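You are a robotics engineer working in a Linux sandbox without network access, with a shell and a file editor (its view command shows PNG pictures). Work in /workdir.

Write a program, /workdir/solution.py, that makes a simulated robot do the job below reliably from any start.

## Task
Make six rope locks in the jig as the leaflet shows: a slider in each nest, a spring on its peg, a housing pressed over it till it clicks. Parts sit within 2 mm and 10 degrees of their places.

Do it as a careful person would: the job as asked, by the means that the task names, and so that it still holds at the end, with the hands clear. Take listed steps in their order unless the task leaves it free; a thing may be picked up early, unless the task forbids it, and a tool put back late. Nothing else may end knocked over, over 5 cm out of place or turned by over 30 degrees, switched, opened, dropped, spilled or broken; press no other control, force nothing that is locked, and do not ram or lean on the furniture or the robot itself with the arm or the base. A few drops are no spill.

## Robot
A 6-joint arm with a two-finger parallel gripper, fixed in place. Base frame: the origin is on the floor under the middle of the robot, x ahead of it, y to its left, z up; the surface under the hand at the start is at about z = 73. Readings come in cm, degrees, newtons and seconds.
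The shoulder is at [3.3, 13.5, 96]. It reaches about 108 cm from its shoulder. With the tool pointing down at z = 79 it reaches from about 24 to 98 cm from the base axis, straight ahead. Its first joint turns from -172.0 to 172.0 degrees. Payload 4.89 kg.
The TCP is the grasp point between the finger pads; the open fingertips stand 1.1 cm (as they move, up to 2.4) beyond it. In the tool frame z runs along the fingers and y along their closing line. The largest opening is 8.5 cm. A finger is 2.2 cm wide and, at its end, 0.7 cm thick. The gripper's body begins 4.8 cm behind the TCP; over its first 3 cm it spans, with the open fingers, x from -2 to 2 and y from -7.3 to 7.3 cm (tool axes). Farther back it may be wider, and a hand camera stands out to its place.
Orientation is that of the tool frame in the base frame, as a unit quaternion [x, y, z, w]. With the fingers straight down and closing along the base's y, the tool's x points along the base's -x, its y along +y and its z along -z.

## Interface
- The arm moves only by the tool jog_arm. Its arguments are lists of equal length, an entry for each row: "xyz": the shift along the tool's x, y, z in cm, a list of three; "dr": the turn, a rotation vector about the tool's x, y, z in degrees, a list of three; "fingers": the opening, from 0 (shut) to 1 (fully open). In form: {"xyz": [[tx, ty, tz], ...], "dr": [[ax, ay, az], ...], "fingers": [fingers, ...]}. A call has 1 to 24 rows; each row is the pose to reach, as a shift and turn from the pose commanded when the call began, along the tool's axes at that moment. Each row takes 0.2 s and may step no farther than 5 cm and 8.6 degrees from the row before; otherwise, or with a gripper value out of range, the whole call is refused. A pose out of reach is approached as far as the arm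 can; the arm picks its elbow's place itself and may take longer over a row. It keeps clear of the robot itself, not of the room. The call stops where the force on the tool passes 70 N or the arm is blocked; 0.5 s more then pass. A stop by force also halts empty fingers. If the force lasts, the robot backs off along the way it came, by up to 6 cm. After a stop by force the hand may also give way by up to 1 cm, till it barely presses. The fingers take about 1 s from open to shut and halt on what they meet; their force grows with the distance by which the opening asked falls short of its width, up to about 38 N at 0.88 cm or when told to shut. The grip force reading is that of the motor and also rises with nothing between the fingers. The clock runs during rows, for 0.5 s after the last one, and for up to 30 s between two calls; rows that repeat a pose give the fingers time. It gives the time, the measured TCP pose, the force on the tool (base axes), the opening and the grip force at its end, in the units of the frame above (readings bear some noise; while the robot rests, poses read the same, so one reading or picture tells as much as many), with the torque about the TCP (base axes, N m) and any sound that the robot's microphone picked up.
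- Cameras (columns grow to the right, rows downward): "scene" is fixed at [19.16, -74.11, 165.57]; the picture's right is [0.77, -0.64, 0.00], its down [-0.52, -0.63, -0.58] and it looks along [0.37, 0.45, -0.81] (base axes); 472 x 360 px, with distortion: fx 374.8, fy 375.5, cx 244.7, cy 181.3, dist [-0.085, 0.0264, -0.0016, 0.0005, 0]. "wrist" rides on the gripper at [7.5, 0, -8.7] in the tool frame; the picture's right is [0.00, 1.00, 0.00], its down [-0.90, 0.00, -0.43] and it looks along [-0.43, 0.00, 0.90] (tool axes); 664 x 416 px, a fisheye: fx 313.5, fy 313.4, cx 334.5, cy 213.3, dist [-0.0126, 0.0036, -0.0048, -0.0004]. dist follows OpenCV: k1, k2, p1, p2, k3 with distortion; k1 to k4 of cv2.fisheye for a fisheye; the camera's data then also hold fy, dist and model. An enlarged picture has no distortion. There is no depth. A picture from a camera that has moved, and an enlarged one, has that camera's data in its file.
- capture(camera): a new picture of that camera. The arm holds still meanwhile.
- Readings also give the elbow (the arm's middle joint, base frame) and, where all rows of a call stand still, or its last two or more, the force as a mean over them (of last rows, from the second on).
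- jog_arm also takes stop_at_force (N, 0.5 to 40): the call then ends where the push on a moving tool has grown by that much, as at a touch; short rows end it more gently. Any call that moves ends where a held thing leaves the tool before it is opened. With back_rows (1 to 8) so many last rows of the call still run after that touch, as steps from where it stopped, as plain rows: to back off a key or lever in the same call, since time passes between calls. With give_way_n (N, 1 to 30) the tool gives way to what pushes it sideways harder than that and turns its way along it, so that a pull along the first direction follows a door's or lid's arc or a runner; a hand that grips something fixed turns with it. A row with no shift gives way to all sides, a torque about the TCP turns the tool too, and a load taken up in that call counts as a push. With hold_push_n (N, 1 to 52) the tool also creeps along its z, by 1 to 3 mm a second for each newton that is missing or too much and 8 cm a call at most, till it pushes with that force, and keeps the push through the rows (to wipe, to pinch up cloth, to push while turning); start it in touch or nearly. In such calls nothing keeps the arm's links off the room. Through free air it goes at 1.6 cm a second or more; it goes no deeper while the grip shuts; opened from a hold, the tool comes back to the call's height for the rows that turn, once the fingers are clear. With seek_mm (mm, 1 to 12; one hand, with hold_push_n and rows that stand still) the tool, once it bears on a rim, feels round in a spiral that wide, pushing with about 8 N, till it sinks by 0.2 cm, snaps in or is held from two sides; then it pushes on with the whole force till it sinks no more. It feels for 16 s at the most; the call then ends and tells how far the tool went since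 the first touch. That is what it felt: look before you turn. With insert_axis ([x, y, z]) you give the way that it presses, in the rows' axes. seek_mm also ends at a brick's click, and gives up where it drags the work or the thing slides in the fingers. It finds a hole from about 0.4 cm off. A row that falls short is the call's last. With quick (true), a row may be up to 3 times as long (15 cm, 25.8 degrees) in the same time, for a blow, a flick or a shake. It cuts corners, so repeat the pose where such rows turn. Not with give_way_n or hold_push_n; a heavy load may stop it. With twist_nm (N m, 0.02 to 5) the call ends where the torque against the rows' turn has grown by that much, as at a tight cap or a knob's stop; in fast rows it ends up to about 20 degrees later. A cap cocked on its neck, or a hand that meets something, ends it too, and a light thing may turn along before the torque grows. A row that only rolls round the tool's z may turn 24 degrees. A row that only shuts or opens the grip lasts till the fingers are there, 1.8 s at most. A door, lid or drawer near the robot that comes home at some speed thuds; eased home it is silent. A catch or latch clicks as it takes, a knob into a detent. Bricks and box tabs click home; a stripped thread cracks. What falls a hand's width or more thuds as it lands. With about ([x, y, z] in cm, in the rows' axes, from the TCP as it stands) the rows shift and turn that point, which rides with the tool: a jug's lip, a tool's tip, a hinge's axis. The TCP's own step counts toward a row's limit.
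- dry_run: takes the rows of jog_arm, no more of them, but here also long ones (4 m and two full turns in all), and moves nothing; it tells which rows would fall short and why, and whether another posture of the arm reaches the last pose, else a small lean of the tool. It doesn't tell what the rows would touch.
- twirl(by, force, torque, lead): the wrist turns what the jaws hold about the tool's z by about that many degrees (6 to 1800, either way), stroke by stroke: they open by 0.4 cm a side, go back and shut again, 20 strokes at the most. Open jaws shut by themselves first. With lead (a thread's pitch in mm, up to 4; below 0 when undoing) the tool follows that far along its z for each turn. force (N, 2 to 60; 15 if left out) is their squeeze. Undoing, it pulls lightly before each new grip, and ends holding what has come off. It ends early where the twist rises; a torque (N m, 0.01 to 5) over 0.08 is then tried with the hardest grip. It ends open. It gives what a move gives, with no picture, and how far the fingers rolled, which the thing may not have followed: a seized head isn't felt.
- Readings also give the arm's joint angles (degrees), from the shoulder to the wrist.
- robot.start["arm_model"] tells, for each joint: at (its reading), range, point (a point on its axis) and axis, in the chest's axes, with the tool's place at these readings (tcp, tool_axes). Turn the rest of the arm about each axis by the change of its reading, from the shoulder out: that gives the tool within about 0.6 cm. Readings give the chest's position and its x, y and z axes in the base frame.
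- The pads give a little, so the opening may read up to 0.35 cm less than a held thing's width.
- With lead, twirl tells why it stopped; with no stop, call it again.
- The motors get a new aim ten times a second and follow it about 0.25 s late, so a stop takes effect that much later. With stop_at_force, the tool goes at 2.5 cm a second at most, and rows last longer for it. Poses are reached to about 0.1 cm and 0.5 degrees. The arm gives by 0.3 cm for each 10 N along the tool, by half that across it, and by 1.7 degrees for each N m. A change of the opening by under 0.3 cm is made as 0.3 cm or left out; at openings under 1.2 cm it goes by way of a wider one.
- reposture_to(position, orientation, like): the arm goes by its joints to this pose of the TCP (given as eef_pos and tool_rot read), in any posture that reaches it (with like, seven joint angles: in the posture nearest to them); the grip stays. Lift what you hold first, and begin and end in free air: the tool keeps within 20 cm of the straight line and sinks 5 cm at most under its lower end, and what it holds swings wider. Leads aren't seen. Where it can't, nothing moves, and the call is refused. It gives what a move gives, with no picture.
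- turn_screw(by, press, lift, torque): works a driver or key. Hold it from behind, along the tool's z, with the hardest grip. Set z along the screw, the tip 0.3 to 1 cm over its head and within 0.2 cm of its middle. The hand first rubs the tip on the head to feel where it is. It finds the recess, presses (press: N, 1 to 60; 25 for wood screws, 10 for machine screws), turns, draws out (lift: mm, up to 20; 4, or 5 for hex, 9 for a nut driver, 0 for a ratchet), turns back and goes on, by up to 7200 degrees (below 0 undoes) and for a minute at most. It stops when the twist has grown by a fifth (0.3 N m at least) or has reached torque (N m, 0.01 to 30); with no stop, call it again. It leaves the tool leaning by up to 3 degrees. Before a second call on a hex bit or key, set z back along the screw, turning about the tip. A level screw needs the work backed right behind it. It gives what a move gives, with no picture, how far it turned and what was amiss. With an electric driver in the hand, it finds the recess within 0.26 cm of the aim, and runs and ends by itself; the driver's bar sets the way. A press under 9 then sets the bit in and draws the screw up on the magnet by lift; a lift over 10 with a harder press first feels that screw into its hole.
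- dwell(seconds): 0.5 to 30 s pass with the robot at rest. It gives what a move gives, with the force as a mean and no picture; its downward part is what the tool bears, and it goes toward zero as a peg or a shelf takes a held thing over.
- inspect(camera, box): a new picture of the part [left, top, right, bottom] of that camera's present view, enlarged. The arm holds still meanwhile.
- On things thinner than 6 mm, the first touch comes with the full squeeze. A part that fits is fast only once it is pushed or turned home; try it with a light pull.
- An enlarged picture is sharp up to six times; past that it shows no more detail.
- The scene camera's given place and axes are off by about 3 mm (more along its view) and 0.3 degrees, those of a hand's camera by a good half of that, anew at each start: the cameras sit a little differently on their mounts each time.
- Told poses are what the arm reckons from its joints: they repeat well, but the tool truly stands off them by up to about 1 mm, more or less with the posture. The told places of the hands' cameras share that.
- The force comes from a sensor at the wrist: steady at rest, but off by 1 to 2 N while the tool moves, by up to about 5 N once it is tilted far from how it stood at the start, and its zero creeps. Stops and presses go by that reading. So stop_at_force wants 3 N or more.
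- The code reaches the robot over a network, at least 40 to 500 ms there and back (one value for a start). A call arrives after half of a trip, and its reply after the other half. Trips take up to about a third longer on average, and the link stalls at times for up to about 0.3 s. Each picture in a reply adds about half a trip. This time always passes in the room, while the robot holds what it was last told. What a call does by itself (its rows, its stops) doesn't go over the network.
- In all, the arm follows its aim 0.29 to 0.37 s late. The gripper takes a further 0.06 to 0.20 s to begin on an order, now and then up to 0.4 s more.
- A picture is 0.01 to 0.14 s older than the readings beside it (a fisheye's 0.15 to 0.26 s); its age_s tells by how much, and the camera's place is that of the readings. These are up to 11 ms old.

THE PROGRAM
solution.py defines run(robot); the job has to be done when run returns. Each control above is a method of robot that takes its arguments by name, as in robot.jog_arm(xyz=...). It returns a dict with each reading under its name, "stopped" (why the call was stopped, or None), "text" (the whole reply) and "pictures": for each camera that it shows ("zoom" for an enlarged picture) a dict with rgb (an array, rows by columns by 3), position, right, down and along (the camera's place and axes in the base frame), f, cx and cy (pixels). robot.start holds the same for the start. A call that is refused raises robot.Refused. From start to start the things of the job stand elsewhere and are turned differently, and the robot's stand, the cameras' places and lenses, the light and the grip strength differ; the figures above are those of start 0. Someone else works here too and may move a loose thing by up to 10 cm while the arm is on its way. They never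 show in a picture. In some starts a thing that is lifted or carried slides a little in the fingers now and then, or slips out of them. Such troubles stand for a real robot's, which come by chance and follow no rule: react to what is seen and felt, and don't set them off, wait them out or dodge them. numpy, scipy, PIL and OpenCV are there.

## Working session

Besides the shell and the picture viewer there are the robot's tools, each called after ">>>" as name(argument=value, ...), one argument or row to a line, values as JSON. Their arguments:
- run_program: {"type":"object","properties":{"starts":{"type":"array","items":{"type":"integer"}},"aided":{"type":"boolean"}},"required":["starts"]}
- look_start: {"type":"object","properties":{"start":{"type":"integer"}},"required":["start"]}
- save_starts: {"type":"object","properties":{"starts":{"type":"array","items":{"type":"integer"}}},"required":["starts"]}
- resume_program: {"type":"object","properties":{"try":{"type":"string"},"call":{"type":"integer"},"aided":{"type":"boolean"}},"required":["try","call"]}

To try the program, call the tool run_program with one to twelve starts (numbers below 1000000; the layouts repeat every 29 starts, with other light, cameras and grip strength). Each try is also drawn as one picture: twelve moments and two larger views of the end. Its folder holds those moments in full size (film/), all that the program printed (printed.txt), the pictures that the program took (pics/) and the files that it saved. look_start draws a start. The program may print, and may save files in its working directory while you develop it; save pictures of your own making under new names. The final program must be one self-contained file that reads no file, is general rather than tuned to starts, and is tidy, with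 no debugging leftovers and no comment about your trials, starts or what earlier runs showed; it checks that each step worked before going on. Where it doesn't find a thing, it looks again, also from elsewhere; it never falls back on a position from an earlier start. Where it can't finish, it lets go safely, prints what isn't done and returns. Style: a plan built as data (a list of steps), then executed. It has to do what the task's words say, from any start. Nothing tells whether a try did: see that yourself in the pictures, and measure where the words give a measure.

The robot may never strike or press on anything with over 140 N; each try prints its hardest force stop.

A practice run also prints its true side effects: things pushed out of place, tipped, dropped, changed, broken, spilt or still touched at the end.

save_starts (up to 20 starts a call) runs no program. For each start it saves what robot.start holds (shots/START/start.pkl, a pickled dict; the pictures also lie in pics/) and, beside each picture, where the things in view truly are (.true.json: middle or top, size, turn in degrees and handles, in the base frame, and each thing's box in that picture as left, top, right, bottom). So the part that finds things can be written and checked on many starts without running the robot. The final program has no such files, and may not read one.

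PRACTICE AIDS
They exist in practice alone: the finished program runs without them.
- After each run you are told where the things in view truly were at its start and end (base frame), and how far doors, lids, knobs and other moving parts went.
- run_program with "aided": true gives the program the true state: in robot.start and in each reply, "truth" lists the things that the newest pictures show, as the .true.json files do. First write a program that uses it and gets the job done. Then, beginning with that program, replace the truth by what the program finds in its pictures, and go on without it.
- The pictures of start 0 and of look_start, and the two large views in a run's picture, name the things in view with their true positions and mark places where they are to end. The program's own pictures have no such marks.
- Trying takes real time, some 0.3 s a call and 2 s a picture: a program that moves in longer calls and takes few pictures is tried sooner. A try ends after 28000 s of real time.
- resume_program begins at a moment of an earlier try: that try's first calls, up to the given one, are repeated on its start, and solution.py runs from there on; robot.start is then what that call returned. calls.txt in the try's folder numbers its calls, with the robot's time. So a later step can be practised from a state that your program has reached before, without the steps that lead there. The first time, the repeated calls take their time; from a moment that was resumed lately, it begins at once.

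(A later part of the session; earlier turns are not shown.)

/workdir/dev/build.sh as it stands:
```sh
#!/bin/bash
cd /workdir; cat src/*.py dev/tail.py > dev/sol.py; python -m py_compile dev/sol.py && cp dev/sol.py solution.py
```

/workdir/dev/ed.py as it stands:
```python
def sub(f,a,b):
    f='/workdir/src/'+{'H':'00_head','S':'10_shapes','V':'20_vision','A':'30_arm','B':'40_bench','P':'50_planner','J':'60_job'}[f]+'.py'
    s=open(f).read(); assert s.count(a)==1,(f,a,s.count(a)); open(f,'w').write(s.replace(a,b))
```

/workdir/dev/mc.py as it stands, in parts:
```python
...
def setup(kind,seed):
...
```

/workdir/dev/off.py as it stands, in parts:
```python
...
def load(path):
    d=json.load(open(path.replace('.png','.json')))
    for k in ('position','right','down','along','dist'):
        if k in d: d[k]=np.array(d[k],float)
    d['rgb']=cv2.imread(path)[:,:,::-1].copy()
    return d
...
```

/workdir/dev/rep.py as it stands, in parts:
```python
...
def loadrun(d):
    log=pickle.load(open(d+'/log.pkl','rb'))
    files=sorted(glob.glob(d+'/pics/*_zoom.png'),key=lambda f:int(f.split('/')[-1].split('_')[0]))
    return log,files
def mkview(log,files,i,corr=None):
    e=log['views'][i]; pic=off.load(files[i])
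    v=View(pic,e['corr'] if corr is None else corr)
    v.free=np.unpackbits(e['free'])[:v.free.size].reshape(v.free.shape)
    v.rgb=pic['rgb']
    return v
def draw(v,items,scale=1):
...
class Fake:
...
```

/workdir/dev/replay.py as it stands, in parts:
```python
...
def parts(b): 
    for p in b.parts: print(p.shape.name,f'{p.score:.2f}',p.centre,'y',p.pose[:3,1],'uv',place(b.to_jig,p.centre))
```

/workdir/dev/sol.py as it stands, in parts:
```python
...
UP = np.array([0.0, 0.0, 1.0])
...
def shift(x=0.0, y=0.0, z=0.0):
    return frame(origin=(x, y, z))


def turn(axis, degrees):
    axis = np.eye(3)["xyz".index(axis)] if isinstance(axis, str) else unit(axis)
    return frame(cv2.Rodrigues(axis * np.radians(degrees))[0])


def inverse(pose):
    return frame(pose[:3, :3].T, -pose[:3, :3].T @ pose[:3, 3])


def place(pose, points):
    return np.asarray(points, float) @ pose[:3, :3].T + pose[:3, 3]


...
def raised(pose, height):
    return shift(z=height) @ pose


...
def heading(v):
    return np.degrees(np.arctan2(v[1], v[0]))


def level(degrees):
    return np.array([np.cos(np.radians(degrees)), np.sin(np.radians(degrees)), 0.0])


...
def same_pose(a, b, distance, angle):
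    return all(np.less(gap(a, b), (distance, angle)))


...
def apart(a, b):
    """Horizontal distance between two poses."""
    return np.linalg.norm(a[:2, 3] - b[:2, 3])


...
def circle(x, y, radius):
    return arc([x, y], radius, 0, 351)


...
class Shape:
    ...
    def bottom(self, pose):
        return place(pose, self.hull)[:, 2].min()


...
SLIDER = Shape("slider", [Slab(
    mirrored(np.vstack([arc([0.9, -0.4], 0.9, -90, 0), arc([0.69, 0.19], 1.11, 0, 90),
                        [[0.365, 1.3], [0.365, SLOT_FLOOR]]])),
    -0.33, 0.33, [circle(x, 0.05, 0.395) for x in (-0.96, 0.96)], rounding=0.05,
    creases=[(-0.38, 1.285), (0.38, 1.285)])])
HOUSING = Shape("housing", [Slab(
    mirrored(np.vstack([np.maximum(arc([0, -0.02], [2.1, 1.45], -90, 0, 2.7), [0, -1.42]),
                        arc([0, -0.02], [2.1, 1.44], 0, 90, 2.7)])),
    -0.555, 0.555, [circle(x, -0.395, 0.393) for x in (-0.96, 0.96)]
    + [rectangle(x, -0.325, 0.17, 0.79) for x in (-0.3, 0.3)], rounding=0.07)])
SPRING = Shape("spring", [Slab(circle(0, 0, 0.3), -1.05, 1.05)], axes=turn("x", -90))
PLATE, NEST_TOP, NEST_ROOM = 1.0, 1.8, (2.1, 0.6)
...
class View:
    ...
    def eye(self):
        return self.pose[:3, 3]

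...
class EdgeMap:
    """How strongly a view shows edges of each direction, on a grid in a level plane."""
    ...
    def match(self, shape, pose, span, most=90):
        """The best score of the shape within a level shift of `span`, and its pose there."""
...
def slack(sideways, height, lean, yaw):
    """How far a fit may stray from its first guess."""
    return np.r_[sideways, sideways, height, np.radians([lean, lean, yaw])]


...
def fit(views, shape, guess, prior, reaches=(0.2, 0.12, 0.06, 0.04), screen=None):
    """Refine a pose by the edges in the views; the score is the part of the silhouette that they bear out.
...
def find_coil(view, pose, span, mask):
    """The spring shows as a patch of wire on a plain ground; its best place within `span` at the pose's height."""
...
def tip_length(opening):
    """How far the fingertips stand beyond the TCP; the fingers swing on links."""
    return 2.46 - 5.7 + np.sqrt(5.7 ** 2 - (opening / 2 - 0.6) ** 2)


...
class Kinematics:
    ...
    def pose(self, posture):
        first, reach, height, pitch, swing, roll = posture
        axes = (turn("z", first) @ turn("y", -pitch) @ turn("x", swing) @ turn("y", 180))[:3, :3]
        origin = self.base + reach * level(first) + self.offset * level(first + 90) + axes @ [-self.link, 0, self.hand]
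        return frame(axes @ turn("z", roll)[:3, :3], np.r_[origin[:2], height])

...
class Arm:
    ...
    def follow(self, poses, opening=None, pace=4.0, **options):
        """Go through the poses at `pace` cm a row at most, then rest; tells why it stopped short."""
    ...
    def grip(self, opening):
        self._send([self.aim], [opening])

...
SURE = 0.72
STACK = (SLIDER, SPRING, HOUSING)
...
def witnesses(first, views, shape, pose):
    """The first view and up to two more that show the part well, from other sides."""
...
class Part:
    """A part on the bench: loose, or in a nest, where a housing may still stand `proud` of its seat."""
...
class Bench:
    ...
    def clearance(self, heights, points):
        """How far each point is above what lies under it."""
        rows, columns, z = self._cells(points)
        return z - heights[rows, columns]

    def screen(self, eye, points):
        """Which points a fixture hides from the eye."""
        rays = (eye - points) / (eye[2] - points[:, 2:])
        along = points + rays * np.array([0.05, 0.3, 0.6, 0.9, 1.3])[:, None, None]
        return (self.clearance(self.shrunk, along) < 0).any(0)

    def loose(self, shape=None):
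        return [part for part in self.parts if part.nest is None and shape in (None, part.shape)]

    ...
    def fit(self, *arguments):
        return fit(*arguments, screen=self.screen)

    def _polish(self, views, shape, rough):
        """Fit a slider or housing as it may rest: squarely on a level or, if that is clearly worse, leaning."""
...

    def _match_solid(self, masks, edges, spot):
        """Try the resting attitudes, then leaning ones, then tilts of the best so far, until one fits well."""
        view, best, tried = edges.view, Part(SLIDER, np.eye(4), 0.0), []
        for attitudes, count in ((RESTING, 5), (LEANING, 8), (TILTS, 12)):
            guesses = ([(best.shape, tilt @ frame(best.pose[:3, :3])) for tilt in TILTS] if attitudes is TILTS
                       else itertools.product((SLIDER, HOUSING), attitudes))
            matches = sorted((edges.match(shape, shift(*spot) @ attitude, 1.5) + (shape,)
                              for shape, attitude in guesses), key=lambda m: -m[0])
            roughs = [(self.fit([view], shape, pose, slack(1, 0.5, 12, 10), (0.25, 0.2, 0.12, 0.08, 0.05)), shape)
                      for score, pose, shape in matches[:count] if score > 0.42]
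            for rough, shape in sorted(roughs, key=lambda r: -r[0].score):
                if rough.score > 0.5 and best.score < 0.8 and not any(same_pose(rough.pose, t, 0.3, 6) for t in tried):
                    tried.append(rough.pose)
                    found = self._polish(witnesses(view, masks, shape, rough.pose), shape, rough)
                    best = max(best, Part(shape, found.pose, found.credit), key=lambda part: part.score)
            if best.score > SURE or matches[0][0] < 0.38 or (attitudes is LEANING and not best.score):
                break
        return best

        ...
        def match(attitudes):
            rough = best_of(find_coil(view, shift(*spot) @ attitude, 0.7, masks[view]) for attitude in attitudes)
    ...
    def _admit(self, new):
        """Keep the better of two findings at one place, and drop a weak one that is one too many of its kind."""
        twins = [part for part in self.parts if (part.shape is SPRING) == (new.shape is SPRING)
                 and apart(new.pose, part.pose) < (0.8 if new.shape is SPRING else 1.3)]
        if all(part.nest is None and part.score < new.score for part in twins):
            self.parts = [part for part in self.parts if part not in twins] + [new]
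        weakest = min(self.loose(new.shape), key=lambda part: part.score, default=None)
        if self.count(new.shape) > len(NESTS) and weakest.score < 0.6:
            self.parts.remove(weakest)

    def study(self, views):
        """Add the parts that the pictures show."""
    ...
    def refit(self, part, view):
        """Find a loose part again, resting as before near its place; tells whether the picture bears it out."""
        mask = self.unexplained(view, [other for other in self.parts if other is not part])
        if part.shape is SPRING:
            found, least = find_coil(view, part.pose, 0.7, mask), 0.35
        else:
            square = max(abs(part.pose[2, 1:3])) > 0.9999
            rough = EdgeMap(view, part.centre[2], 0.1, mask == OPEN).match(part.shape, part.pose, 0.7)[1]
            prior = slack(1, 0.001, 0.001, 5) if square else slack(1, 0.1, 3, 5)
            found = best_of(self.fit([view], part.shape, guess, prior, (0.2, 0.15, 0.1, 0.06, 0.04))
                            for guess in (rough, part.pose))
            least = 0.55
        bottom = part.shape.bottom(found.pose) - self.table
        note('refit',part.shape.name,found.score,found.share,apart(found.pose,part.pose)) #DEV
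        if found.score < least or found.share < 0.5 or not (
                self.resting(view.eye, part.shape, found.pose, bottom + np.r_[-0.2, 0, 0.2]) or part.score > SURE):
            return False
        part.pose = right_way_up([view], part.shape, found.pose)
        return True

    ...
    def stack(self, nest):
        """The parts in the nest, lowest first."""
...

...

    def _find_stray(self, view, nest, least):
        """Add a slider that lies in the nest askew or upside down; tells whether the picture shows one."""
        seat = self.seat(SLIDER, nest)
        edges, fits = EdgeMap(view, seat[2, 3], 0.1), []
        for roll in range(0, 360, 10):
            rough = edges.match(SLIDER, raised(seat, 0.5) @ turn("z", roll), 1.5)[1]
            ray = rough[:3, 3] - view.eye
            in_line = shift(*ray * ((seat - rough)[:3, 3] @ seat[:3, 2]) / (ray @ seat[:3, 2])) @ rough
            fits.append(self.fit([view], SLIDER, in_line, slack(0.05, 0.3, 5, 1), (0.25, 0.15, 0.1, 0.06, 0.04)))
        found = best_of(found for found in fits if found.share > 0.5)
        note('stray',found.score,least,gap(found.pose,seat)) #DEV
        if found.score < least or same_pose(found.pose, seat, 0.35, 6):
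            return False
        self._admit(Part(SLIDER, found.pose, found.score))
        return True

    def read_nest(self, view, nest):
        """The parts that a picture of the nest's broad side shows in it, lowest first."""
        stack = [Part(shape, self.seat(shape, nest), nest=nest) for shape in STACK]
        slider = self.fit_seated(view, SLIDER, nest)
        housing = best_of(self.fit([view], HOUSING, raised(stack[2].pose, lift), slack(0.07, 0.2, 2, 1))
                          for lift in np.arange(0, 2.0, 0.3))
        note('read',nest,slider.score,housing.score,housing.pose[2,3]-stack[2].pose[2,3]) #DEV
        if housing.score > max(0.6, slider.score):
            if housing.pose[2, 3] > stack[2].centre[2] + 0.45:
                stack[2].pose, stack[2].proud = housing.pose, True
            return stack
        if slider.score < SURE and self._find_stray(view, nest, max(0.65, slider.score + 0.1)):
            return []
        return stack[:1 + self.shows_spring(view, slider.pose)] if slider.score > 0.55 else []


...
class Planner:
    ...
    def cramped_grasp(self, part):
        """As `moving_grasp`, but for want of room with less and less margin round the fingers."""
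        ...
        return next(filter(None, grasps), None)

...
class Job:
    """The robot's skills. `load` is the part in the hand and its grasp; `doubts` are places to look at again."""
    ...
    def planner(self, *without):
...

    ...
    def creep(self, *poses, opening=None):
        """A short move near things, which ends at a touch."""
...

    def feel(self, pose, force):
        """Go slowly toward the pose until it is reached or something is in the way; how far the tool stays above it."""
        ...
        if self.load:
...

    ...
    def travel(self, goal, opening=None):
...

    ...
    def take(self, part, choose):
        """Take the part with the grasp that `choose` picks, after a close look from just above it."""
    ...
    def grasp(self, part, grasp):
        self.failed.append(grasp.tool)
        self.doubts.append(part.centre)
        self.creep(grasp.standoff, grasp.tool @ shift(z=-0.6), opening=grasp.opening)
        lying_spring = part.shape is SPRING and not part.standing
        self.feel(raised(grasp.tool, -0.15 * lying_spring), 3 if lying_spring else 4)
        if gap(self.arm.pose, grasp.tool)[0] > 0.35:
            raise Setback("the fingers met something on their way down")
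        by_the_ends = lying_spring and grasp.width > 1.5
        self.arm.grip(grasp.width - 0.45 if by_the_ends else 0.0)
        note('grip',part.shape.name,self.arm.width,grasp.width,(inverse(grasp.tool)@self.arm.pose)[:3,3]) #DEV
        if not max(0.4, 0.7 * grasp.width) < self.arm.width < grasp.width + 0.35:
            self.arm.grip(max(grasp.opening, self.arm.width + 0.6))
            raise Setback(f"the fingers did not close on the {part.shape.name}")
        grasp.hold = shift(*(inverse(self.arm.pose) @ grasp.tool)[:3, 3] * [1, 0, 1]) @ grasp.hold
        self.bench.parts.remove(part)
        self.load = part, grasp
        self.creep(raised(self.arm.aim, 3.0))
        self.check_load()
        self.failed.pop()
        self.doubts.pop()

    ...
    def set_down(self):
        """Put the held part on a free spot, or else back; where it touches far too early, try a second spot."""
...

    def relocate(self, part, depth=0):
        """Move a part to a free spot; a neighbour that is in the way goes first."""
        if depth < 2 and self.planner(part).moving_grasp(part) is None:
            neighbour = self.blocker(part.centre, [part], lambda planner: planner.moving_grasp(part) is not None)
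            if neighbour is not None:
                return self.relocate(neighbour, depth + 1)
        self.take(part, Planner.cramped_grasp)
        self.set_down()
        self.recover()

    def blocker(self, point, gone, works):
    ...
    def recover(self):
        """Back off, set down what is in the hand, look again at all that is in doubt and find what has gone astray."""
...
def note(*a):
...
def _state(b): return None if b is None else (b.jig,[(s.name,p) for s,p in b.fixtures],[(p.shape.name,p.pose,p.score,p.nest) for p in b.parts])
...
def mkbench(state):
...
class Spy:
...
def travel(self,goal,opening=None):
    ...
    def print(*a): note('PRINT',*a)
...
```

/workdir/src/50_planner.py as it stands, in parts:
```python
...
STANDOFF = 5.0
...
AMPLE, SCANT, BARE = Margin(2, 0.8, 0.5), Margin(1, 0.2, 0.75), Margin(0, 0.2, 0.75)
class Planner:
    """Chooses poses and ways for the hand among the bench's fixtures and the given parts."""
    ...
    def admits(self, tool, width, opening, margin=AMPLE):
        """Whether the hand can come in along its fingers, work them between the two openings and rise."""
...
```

View /workdir/dev/o.png

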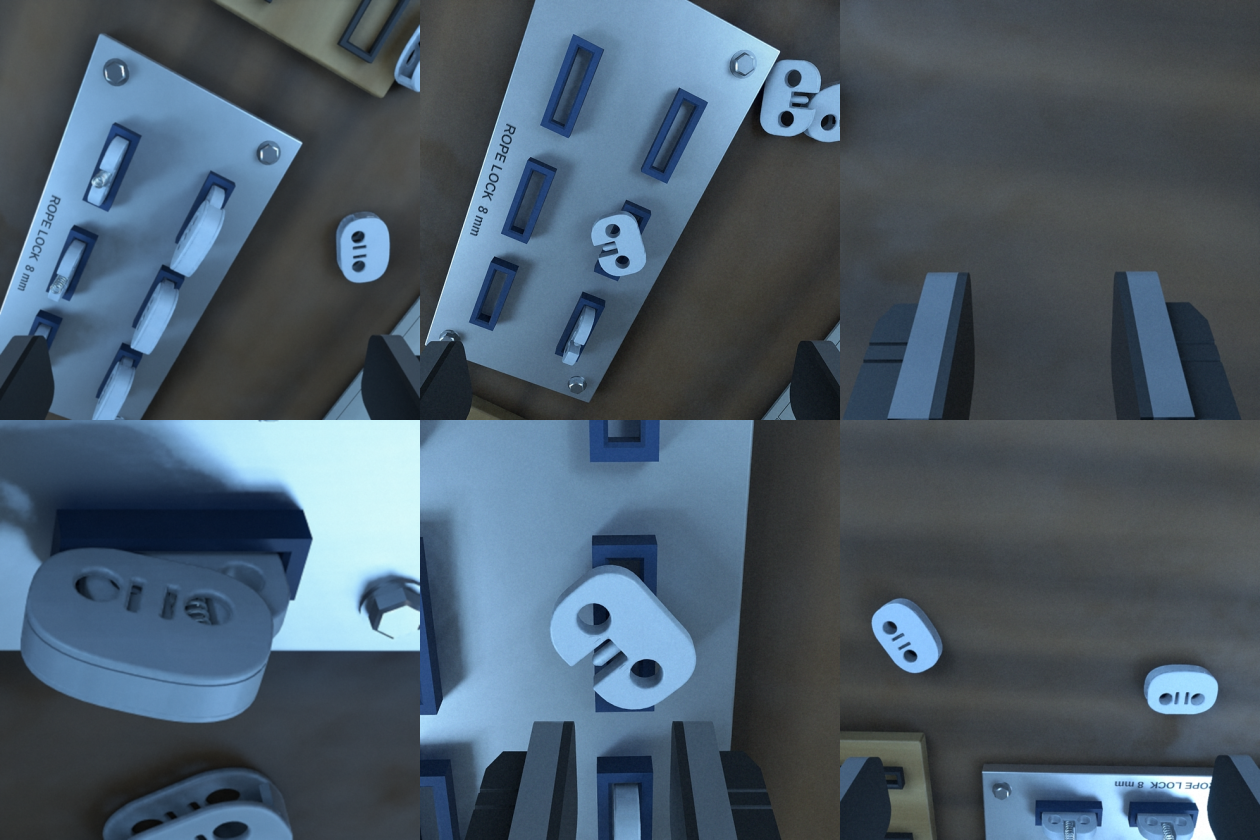

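```bash
cd /workdir/dev && cat > e.py <<'EOF'
import re
f='/workdir/src/40_bench.py'; s=open(f).read()
a=s.index('    def _find_stray'); b=s.index('    def read_nest')
s=s[:a]+'''    def _find_stray(self, view, nest):
        """The likeliest slider or housing that lies on the nest, or is caught askew in line with it."""
        seat = self.seat(SLIDER, nest)
        edges = EdgeMap(view, seat[2, 3], 0.1)
        strays = [self._match_solid([view], edges, seat[:3, 3])]
        for shape, roll in itertools.product((SLIDER, HOUSING), range(0, 360, 10)):
            rough = edges.match(shape, raised(self.seat(shape, nest), 0.5) @ turn("z", roll), 1.8)[1]
            ray = rough[:3, 3] - view.eye
            in_line = shift(*ray * ((seat - rough)[:3, 3] @ seat[:3, 2]) / (ray @ seat[:3, 2])) @ rough
            found = self.fit([view], shape, in_line, slack(0.05, 0.3, 5, 1), (0.25, 0.15, 0.1, 0.06, 0.04))
            if found.share > 0.5 and shape.bottom(found.pose) > self.table + PLATE - 0.2:
                strays.append(Part(shape, found.pose, 0.9 * found.score))
        return max(strays, key=lambda part: part.score)

'''+s[b:]
s=s.replace('''        if slider.score < SURE and self._find_stray(view, nest, max(0.65, slider.score + 0.1)):
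            return []
''','''        if slider.score < SURE:
            stray = self._find_stray(view, nest)
            note('stray',stray.shape.name,stray.score,(inverse(stack[0].pose)@stray.pose)[:3,3],stray.pose[2,:3]) #DEV
            if stray.score > max(0.58, slider.score) and not same_pose(stray.pose, slider.pose, 0.5, 8):
                self._admit(stray)
                return self.stack(nest)[:STACK.index(stray.shape)]
''')
s=s.replace('def _match_solid(self, masks, edges, spot):','def _match_solid(self, views, edges, spot):').replace('self._polish(witnesses(view, masks, shape','self._polish(witnesses(view, views, shape')
open(f,'w').write(s)
EOF
python e.py && bash build.sh && cat > aud.py <<'EOF'
from rep import *
import sol
N=[]; sol.note=lambda *a: N.append(' '.join(map(sol._f,a)))
for arg in sys.argv[1:]:
  run,ids=arg.split(':'); log,files=loadrun('/workdir/runs/'+run); job=Job(Fake(int(run.split('start')[1])))
  for i in map(int,ids.split(',')):
    w=log['views'][i]; job.bench=b=mkbench(w['state']); n=min(range(6),key=lambda n:np.linalg.norm(b.seat(SPRING,n)[:3,3]-w['point']))
    N.clear(); t=time.time(); r=b.read_nest(mkview(log,files,i),n); print(run,i,len(r),round(time.time()-t,1),N)
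    for p in b.loose():
        if apart(p.pose,b.seat(SLIDER,n))<2.5 and p.shape is not SPRING:
            g=job.planner(p).cramped_grasp(p); print('    ',p.shape.name,g and (round(float(g.width),2),round(g.attitude[2,1]),g.tool[:3,2]))
EOF
python aud.py 037_start77:38,62 039_start98:133,134,135 039_start88:35,58,62; cat > q.py <<'EOF'
from rep import *
log,files=loadrun('/workdir/runs/039_start95'); job=Job(Fake(95)); job.bench=b=mkbench(log['views'][173]['state']); prev=None
for c,ts in log['truth']:
    if 700<=c<=724:
        x=[(place(b.to_jig,x['centre']).round(1).tolist(),x['yaw'],x['tilt']) for x in ts if x['name']=='rope lock spring' and abs(x['centre'][2]-76.4)>.1]
        if x!=prev: print(c,x)
        prev=x
print([(m[0],m[4]) for m in log['moves'] if 710<=m[0]<=719])
b=job.bench=mkbench(log['views'][174]['state']); b.study([mkview(log,files,i) for i in (173,174)])
for p in b.loose(SPRING): print(p.score,place(b.to_jig,p.centre),heading((b.to_jig@p.pose)[:3,1]))
for s,p in b.fixtures[2:3]: print(s.name,place(b.to_jig,p[:3,3]),heading((b.to_jig@p)[:3,0]))
pickle.dump(sol._state(b) if 0 else __import__('sol')._state(b),open('s95.pkl','wb'))
EOF
python q.py
```

```text
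037_start77 38 0 2.3 ['read 3 0.14 0.20 0.06', 'stray slider 0.85 [0.28 0.19 -0.01] [-0.27 -0.96 -0.02]']
     slider (3.6, 0, array([ 0.48, -0.04, -0.88]))
037_start77 62 0 2.1 ['read 3 0.37 0.18 0.04', 'stray slider 0.84 [-0.10 0.00 0.01] [0.01 -1.00 -0.02]']
     slider (3.6, 0, array([ 0.57,  0.01, -0.82]))
039_start98 133 2 1.1 ['read 2 0.26 0.26 0.22', 'stray housing 0.88 [0.84 1.12 -0.00] [-0.28 0.96 0.02]']
039_start98 134 2 2.1 ['read 2 0.24 0.31 0.13', 'stray housing 0.83 [0.87 1.13 0.01] [-0.29 0.96 0.01]']
039_start98 135 2 1.0 ['read 2 0.32 0.30 0.27', 'stray housing 0.80 [0.86 1.16 0.01] [-0.30 0.96 0.01]']
039_start88 35 0 0.9 ['read 1 0.22 0.16 -0.17', 'stray slider 0.76 [-0.04 -0.17 0.18] [0.00 0.00 1.00]']
     slider (3.6, 0, array([-0.,  0., -1.]))
039_start88 58 0 0.9 ['read 1 0.20 0.09 -0.07', 'stray slider 0.77 [0.05 -0.17 0.10] [0.00 0.00 1.00]']
     slider (3.6, 0, array([-0.,  0., -1.]))
039_start88 62 0 0.9 ['read 1 0.21 0.12 -0.08', 'stray slider 0.76 [0.07 -0.17 0.09] [0.00 0.00 1.00]']
     slider (3.6, 0, array([-0.,  0., -1.]))
700 []
703 [([-13.5, -1.0, 0.3], -22.0, 90)]
712 [([-13.2, -0.6, 0.3], 62.0, 90)]
721 []
[(710, 3.21), (711, 3.21), (712, 1.59), (713, 1.59), (714, 1.59), (715, 1.59), (716, 1.59), (717, 3.21), (718, 3.21), (719, 2.4)]
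0.7281053304672241 [-13.3  -0.7   0.3] -120.24249669162322
housing rack [-21.79  -0.5   -0.  ] -2.371893796672986
```

```bash
cd /workdir/dev && cat > e.py <<'EOF'
from ed import sub
sub('B','''        twins = [part for part in self.parts if (part.shape is SPRING) == (new.shape is SPRING)
''','''        twins = [part for part in self.parts if (part.shape is SPRING) == (new.shape is SPRING)
                 and (part.nest is None or part.shape is new.shape)
''')
sub('J','''        by_the_ends = lying_spring and grasp.width > 1.5
        self.arm.grip(grasp.width - 0.45 if by_the_ends else 0.0)
''','''        by_the_ends = lying_spring and grasp.width > 1.5
        self.arm.grip(grasp.width - 0.5 if by_the_ends else 0.0)
''')
sub('J','if not max(0.4, 0.7 * grasp.width) < self.arm.width','if not max(self.arm.opening + 0.25, 0.7 * grasp.width) < self.arm.width')
EOF
python e.py && bash build.sh && python aud.py 039_start98:133 && cat > q.py <<'EOF'
from rep import *
log,files=loadrun('/workdir/runs/039_start95'); ims=[]
for i in (160,162,163):
    w=log['views'][i]; b=mkbench(w['state']); p=min(b.loose(),key=lambda p:np.linalg.norm(p.centre-w['point'])); v=mkview(log,files,i); b.refit(p,v)
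    print(place(b.to_jig,p.centre),heading((b.to_jig@p.pose)[:3,1]),'closing',heading((b.to_jig@w['tool'])[:3,1]),w['tool'][2,2])
    ims.append(cv2.resize(draw(v,[(p.shape,p.pose)]+b.fixtures[:1]+b.fixtures[2:3],0.7),(464,464)))
cv2.imwrite('o.png',np.hstack(ims))
EOF
python q.py
```

```text
039_start98 133 2 1.1 ['read 2 0.26 0.26 0.22', 'stray housing 0.88 [0.84 1.12 -0.00] [-0.28 0.96 0.02]']
     housing (4.2, 1, array([-0.2 ,  0.2 , -0.96]))
[-13.41  -0.99   0.3 ] -108.24249725851142 closing 83.86271634345508 -0.8188753421945647
[-13.64  -1.02   0.3 ] -108.24249725851142 closing 83.84233414221103 -0.9999900095309077
[-13.41  -1.     0.3 ] -108.24249725851142 closing 83.65287636927167 -0.817936223647479
```

View /workdir/dev/o.png

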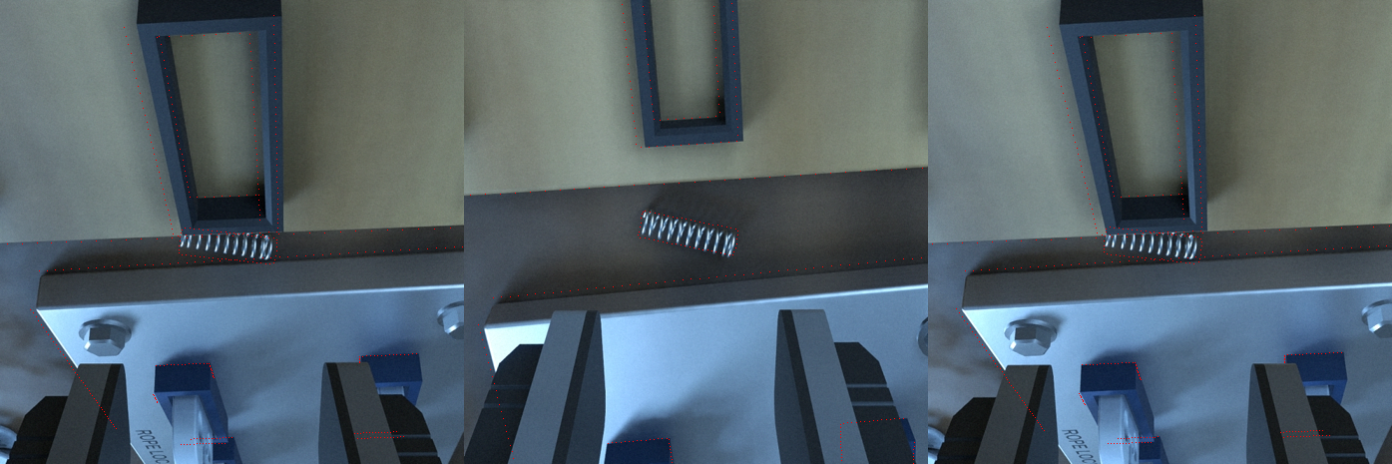

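```bash
cd /workdir/dev && cat > e.py <<'EOF'
from ed import sub
sub('B','''    def screen(self, eye, points):
        """Which points a fixture hides from the eye."""
''','''    def screen(self, eye, points, surely=True):
        """Which points a fixture hides from the eye, surely or perhaps."""
''')
sub('B','return (self.clearance(self.shrunk, along) < 0).any(0)','return (self.clearance(self.shrunk if surely else self.ground, along) < 0).any(0)')
sub('B','''            found, least = find_coil(view, part.pose, 0.7, mask), 0.35
''','''            half_hidden = not part.standing and self.screen(view.eye, place(part.pose, SPRING.hull), False).mean() > 0.2
            found, least = find_coil(view, part.pose, 0.05 if half_hidden else 0.7, mask), 0.2 if half_hidden else 0.35
''')
open('/workdir/src/50_planner.py','a').write('''
    # ---- shoves

    def _openness(self, point):
        """Up to what radius nothing stands higher than the ground at the point."""
        floor = point - UP * self.bench.clearance(self.bench.ground, point)
        blocked = (radius for radius in np.arange(0, 3.0, 0.4) if self.bench.clearance(
            self.widened[0], floor + np.c_[circle(0, 0, radius), np.zeros(40)]).min() < -0.1)
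        return next(blocked, 3.0)

    def shove(self, part):
        """The first and last pose of shut fingers that push a hemmed-in part toward the open, or None."""
        hull, ranked = place(part.pose, part.shape.hull) - part.centre, []
        for bearing, length in itertools.product(range(0, 360, 5), (1.5, 3, 5, 8, 11, 14)):
            way = self.bench.jig[:3, :3] @ level(bearing)
            gain = self._openness(part.centre + length * way) - self._openness(part.centre)
            if gain > 0 and self.bench.clearance(self.widened[0], np.linspace(0, length * way) + part.centre).min() > 0:
                ranked.append((0.1 * length - gain, length, way))
        for margin, (_, length, way) in itertools.product((SCANT, BARE), sorted(ranked, key=lambda entry: entry[0])):
            for height, (roll, half_width, half_depth), aside in itertools.product(
                    np.arange(hull[:, 2].min() + 0.15, hull[:, 2].max() - 0.25, 0.6),
                    ((90, 1.1, 0.8), (-90, 1.1, 0.8), (0, 0.7, 1.1), (180, 0.7, 1.1)), (0, 0.3, -0.3, 0.6, -0.6, 1, -1)):
                tip = part.centre + height * UP + aside * half_width * np.cross(UP, way)
                tip += way * ((hull @ way).min() - half_depth - 0.3)
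                first = shift(*tip) @ turn("z", heading(way) + roll) @ turn("y", 180) @ shift(z=-tip_length(0))
                stations = [shift(*way * run) @ first for run in np.linspace(0, length + 0.3, 12)]
                if (not any(same_pose(first, old, 0.5, 20) for old in self.failed)
                        and all(self.admits(station, 0.0, 0.0, margin) for station in stations)):
                    return first, stations[-1]
        return None
''')
sub('J','''    def relocate(self, part, depth=0):
        """Move a part to a free spot; a neighbour that is in the way goes first."""
''','''    def shove(self, part, first, last):
        """Push the part along with shut fingers, as far as it goes lightly."""
        self.failed.append(first)
        self.travel(raised(first, STANDOFF), 0.0)
        self.creep(raised(first, 0.6))
        if self.feel(first, 3) < 0.3:
            self.arm.follow([raised(last, self.arm.aim[2, 3] - last[2, 3])], pace=0.5, stop_at_force=5)
        note('shove',part.shape.name,apart(first,last),apart(first,self.arm.pose),self.arm.pose[2,3]-first[2,3]) #DEV
        self.bench.parts.remove(part)
        self.doubts += [part.centre, self.arm.pose[:3, 3]]
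        self.arm.follow([raised(self.arm.aim, STANDOFF)], pace=0.5, stop_at_force=15)

    def relocate(self, part, depth=0):
        """Move a part to a free spot. A neighbour that is in the way goes first; what defies the grip is shoved."""
''')
sub('J','''        self.take(part, Planner.cramped_grasp)
        self.set_down()
        self.recover()
''','''        misses = sum(apart(tool, part.pose) < 3 for tool in self.failed)
        stuck = misses % 3 == 2 or self.planner(part).cramped_grasp(part) is None
        stroke = self.planner(part).shove(part) if stuck else None
        if stroke:
            self.shove(part, *stroke)
        else:
            self.take(part, Planner.cramped_grasp)
            self.set_down()
        self.recover()
''')
EOF
python e.py && bash build.sh && cat > q.py <<'EOF'
from rep import *
import mc
job=Job(Fake(95)); b=job.bench=mkbench(pickle.load(open('s95.pkl','rb'))); p=b.loose(SPRING)[0]
def tell(job,p):
    b=job.bench; t=time.time(); s=job.planner(p).shove(p); print(p.shape.name,place(b.to_jig,p.centre),round(time.time()-t,1),s and (place(b.to_jig,s[0][:3,3]),place(b.to_jig,s[1][:3,3])[:2]))
tell(job,p)
for kind in ('spring','slider','housing'):
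    R=pickle.load(open(f'mc_{kind}.pkl','rb'))
    for r in [r for r in R if r[1]=='NONE'][:4]+[r for r in R if 'ends' in r[1]][:6]: tell(*mc.setup(*r[0]))
EOF
python q.py
```

```text
spring [-13.3  -0.7   0.3] 0.3 (array([-13.51,  -3.16,   2.57]), array([-13.51,   8.14]))
spring [12.73 -7.02  0.3 ] 1.8 (array([12.8 , -8.99,  2.58]), array([15.29,  5.09]))
spring [30.89  9.6   0.3 ] 2.2 None
spring [13.84  5.64  0.3 ] 0.8 (array([13.43,  3.16,  2.58]), array([13.43,  8.46]))
spring [2.89 4.44 1.3 ] 0.6 (array([5.21, 5.15, 3.58]), array([-2.97,  6.59]))
spring [31.73 10.69  0.3 ] 3.9 None
spring [19.4  -8.98  1.5 ] 0.3 (array([17.73, -7.2 ,  3.78]), array([ 28.35, -11.07]))
spring [ 4.84 -0.44  1.3 ] 0.2 (array([ 7.25, -0.35,  3.58]), array([5.62, 0.41]))
spring [-13.44   5.43   0.3 ] 0.2 (array([-14.13,   3.43,   2.58]), array([-13.55,   6.68]))
spring [-2.64  7.51  0.3 ] 0.3 (array([-4.8 ,  7.53,  2.58]), array([-1.95,  9.18]))
slider [33.87 13.74  0.33] 0.2 None
housing [ 9.38 -0.05  1.55] 0.2 (array([ 6.19, -0.05,  4.18]), array([ 7.99, -0.05]))
```

```bash
cd /workdir; ls; ls dev; wc -l src/*.py; ls tries 2>/dev/null | tail -12; ls -d */ 
```

```text
dev
pics
runs
shots
solution.py
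src
src_bak6
start0
__pycache__
aud.py
build.sh
cal0.pkl
cal017_0.pkl
cal017_1.pkl
cal017_2.pkl
cal017_3.pkl
cal017_4.pkl
cal017_5.pkl
cal017_6.pkl
cal017_7.pkl
cal017_8.pkl
cal017_9.pkl
cal19.pkl
cal3.pkl
coil.py
det.py
det10.sh
e.py
ed.py
ex.py
f1.py
f2.py
final.sh
final_v1.py
fx.py
h1.py
hold.py
hold2.py
hooks.py
inject.py
lib.py
lint.py
mc.py
mc_housing.pkl
mc_slider.pkl
mc_spring.pkl
mcshow.py
miss.py
mk.py
mont.py
o.png
off.py
pics.py
plan.py
q.py
r20.py
r20b.py
rep.py
replay.py
s20.pkl
s95.pkl
show.py
sol.py
solid_030_start20.pkl
solid_030_start24.pkl
solid_032_start12.pkl
solid_032_start14.pkl
solid_032_start17.pkl
solid_032_start21.pkl
solid_032_start5.pkl
src_018
sum.sh
tail.py
tr.py
v1.py
v2.py
v3.py
v4.py
v5.py
v6.py
v7.py
x.py
x_close.py
x_nest.py
   105 src/00_head.py
   169 src/10_shapes.py
   341 src/20_vision.py
   194 src/30_arm.py
   392 src/40_bench.py
   279 src/50_planner.py
   513 src/60_job.py
  1993 total
dev/
pics/
runs/
shots/
src/
src_bak6/
start0/
```

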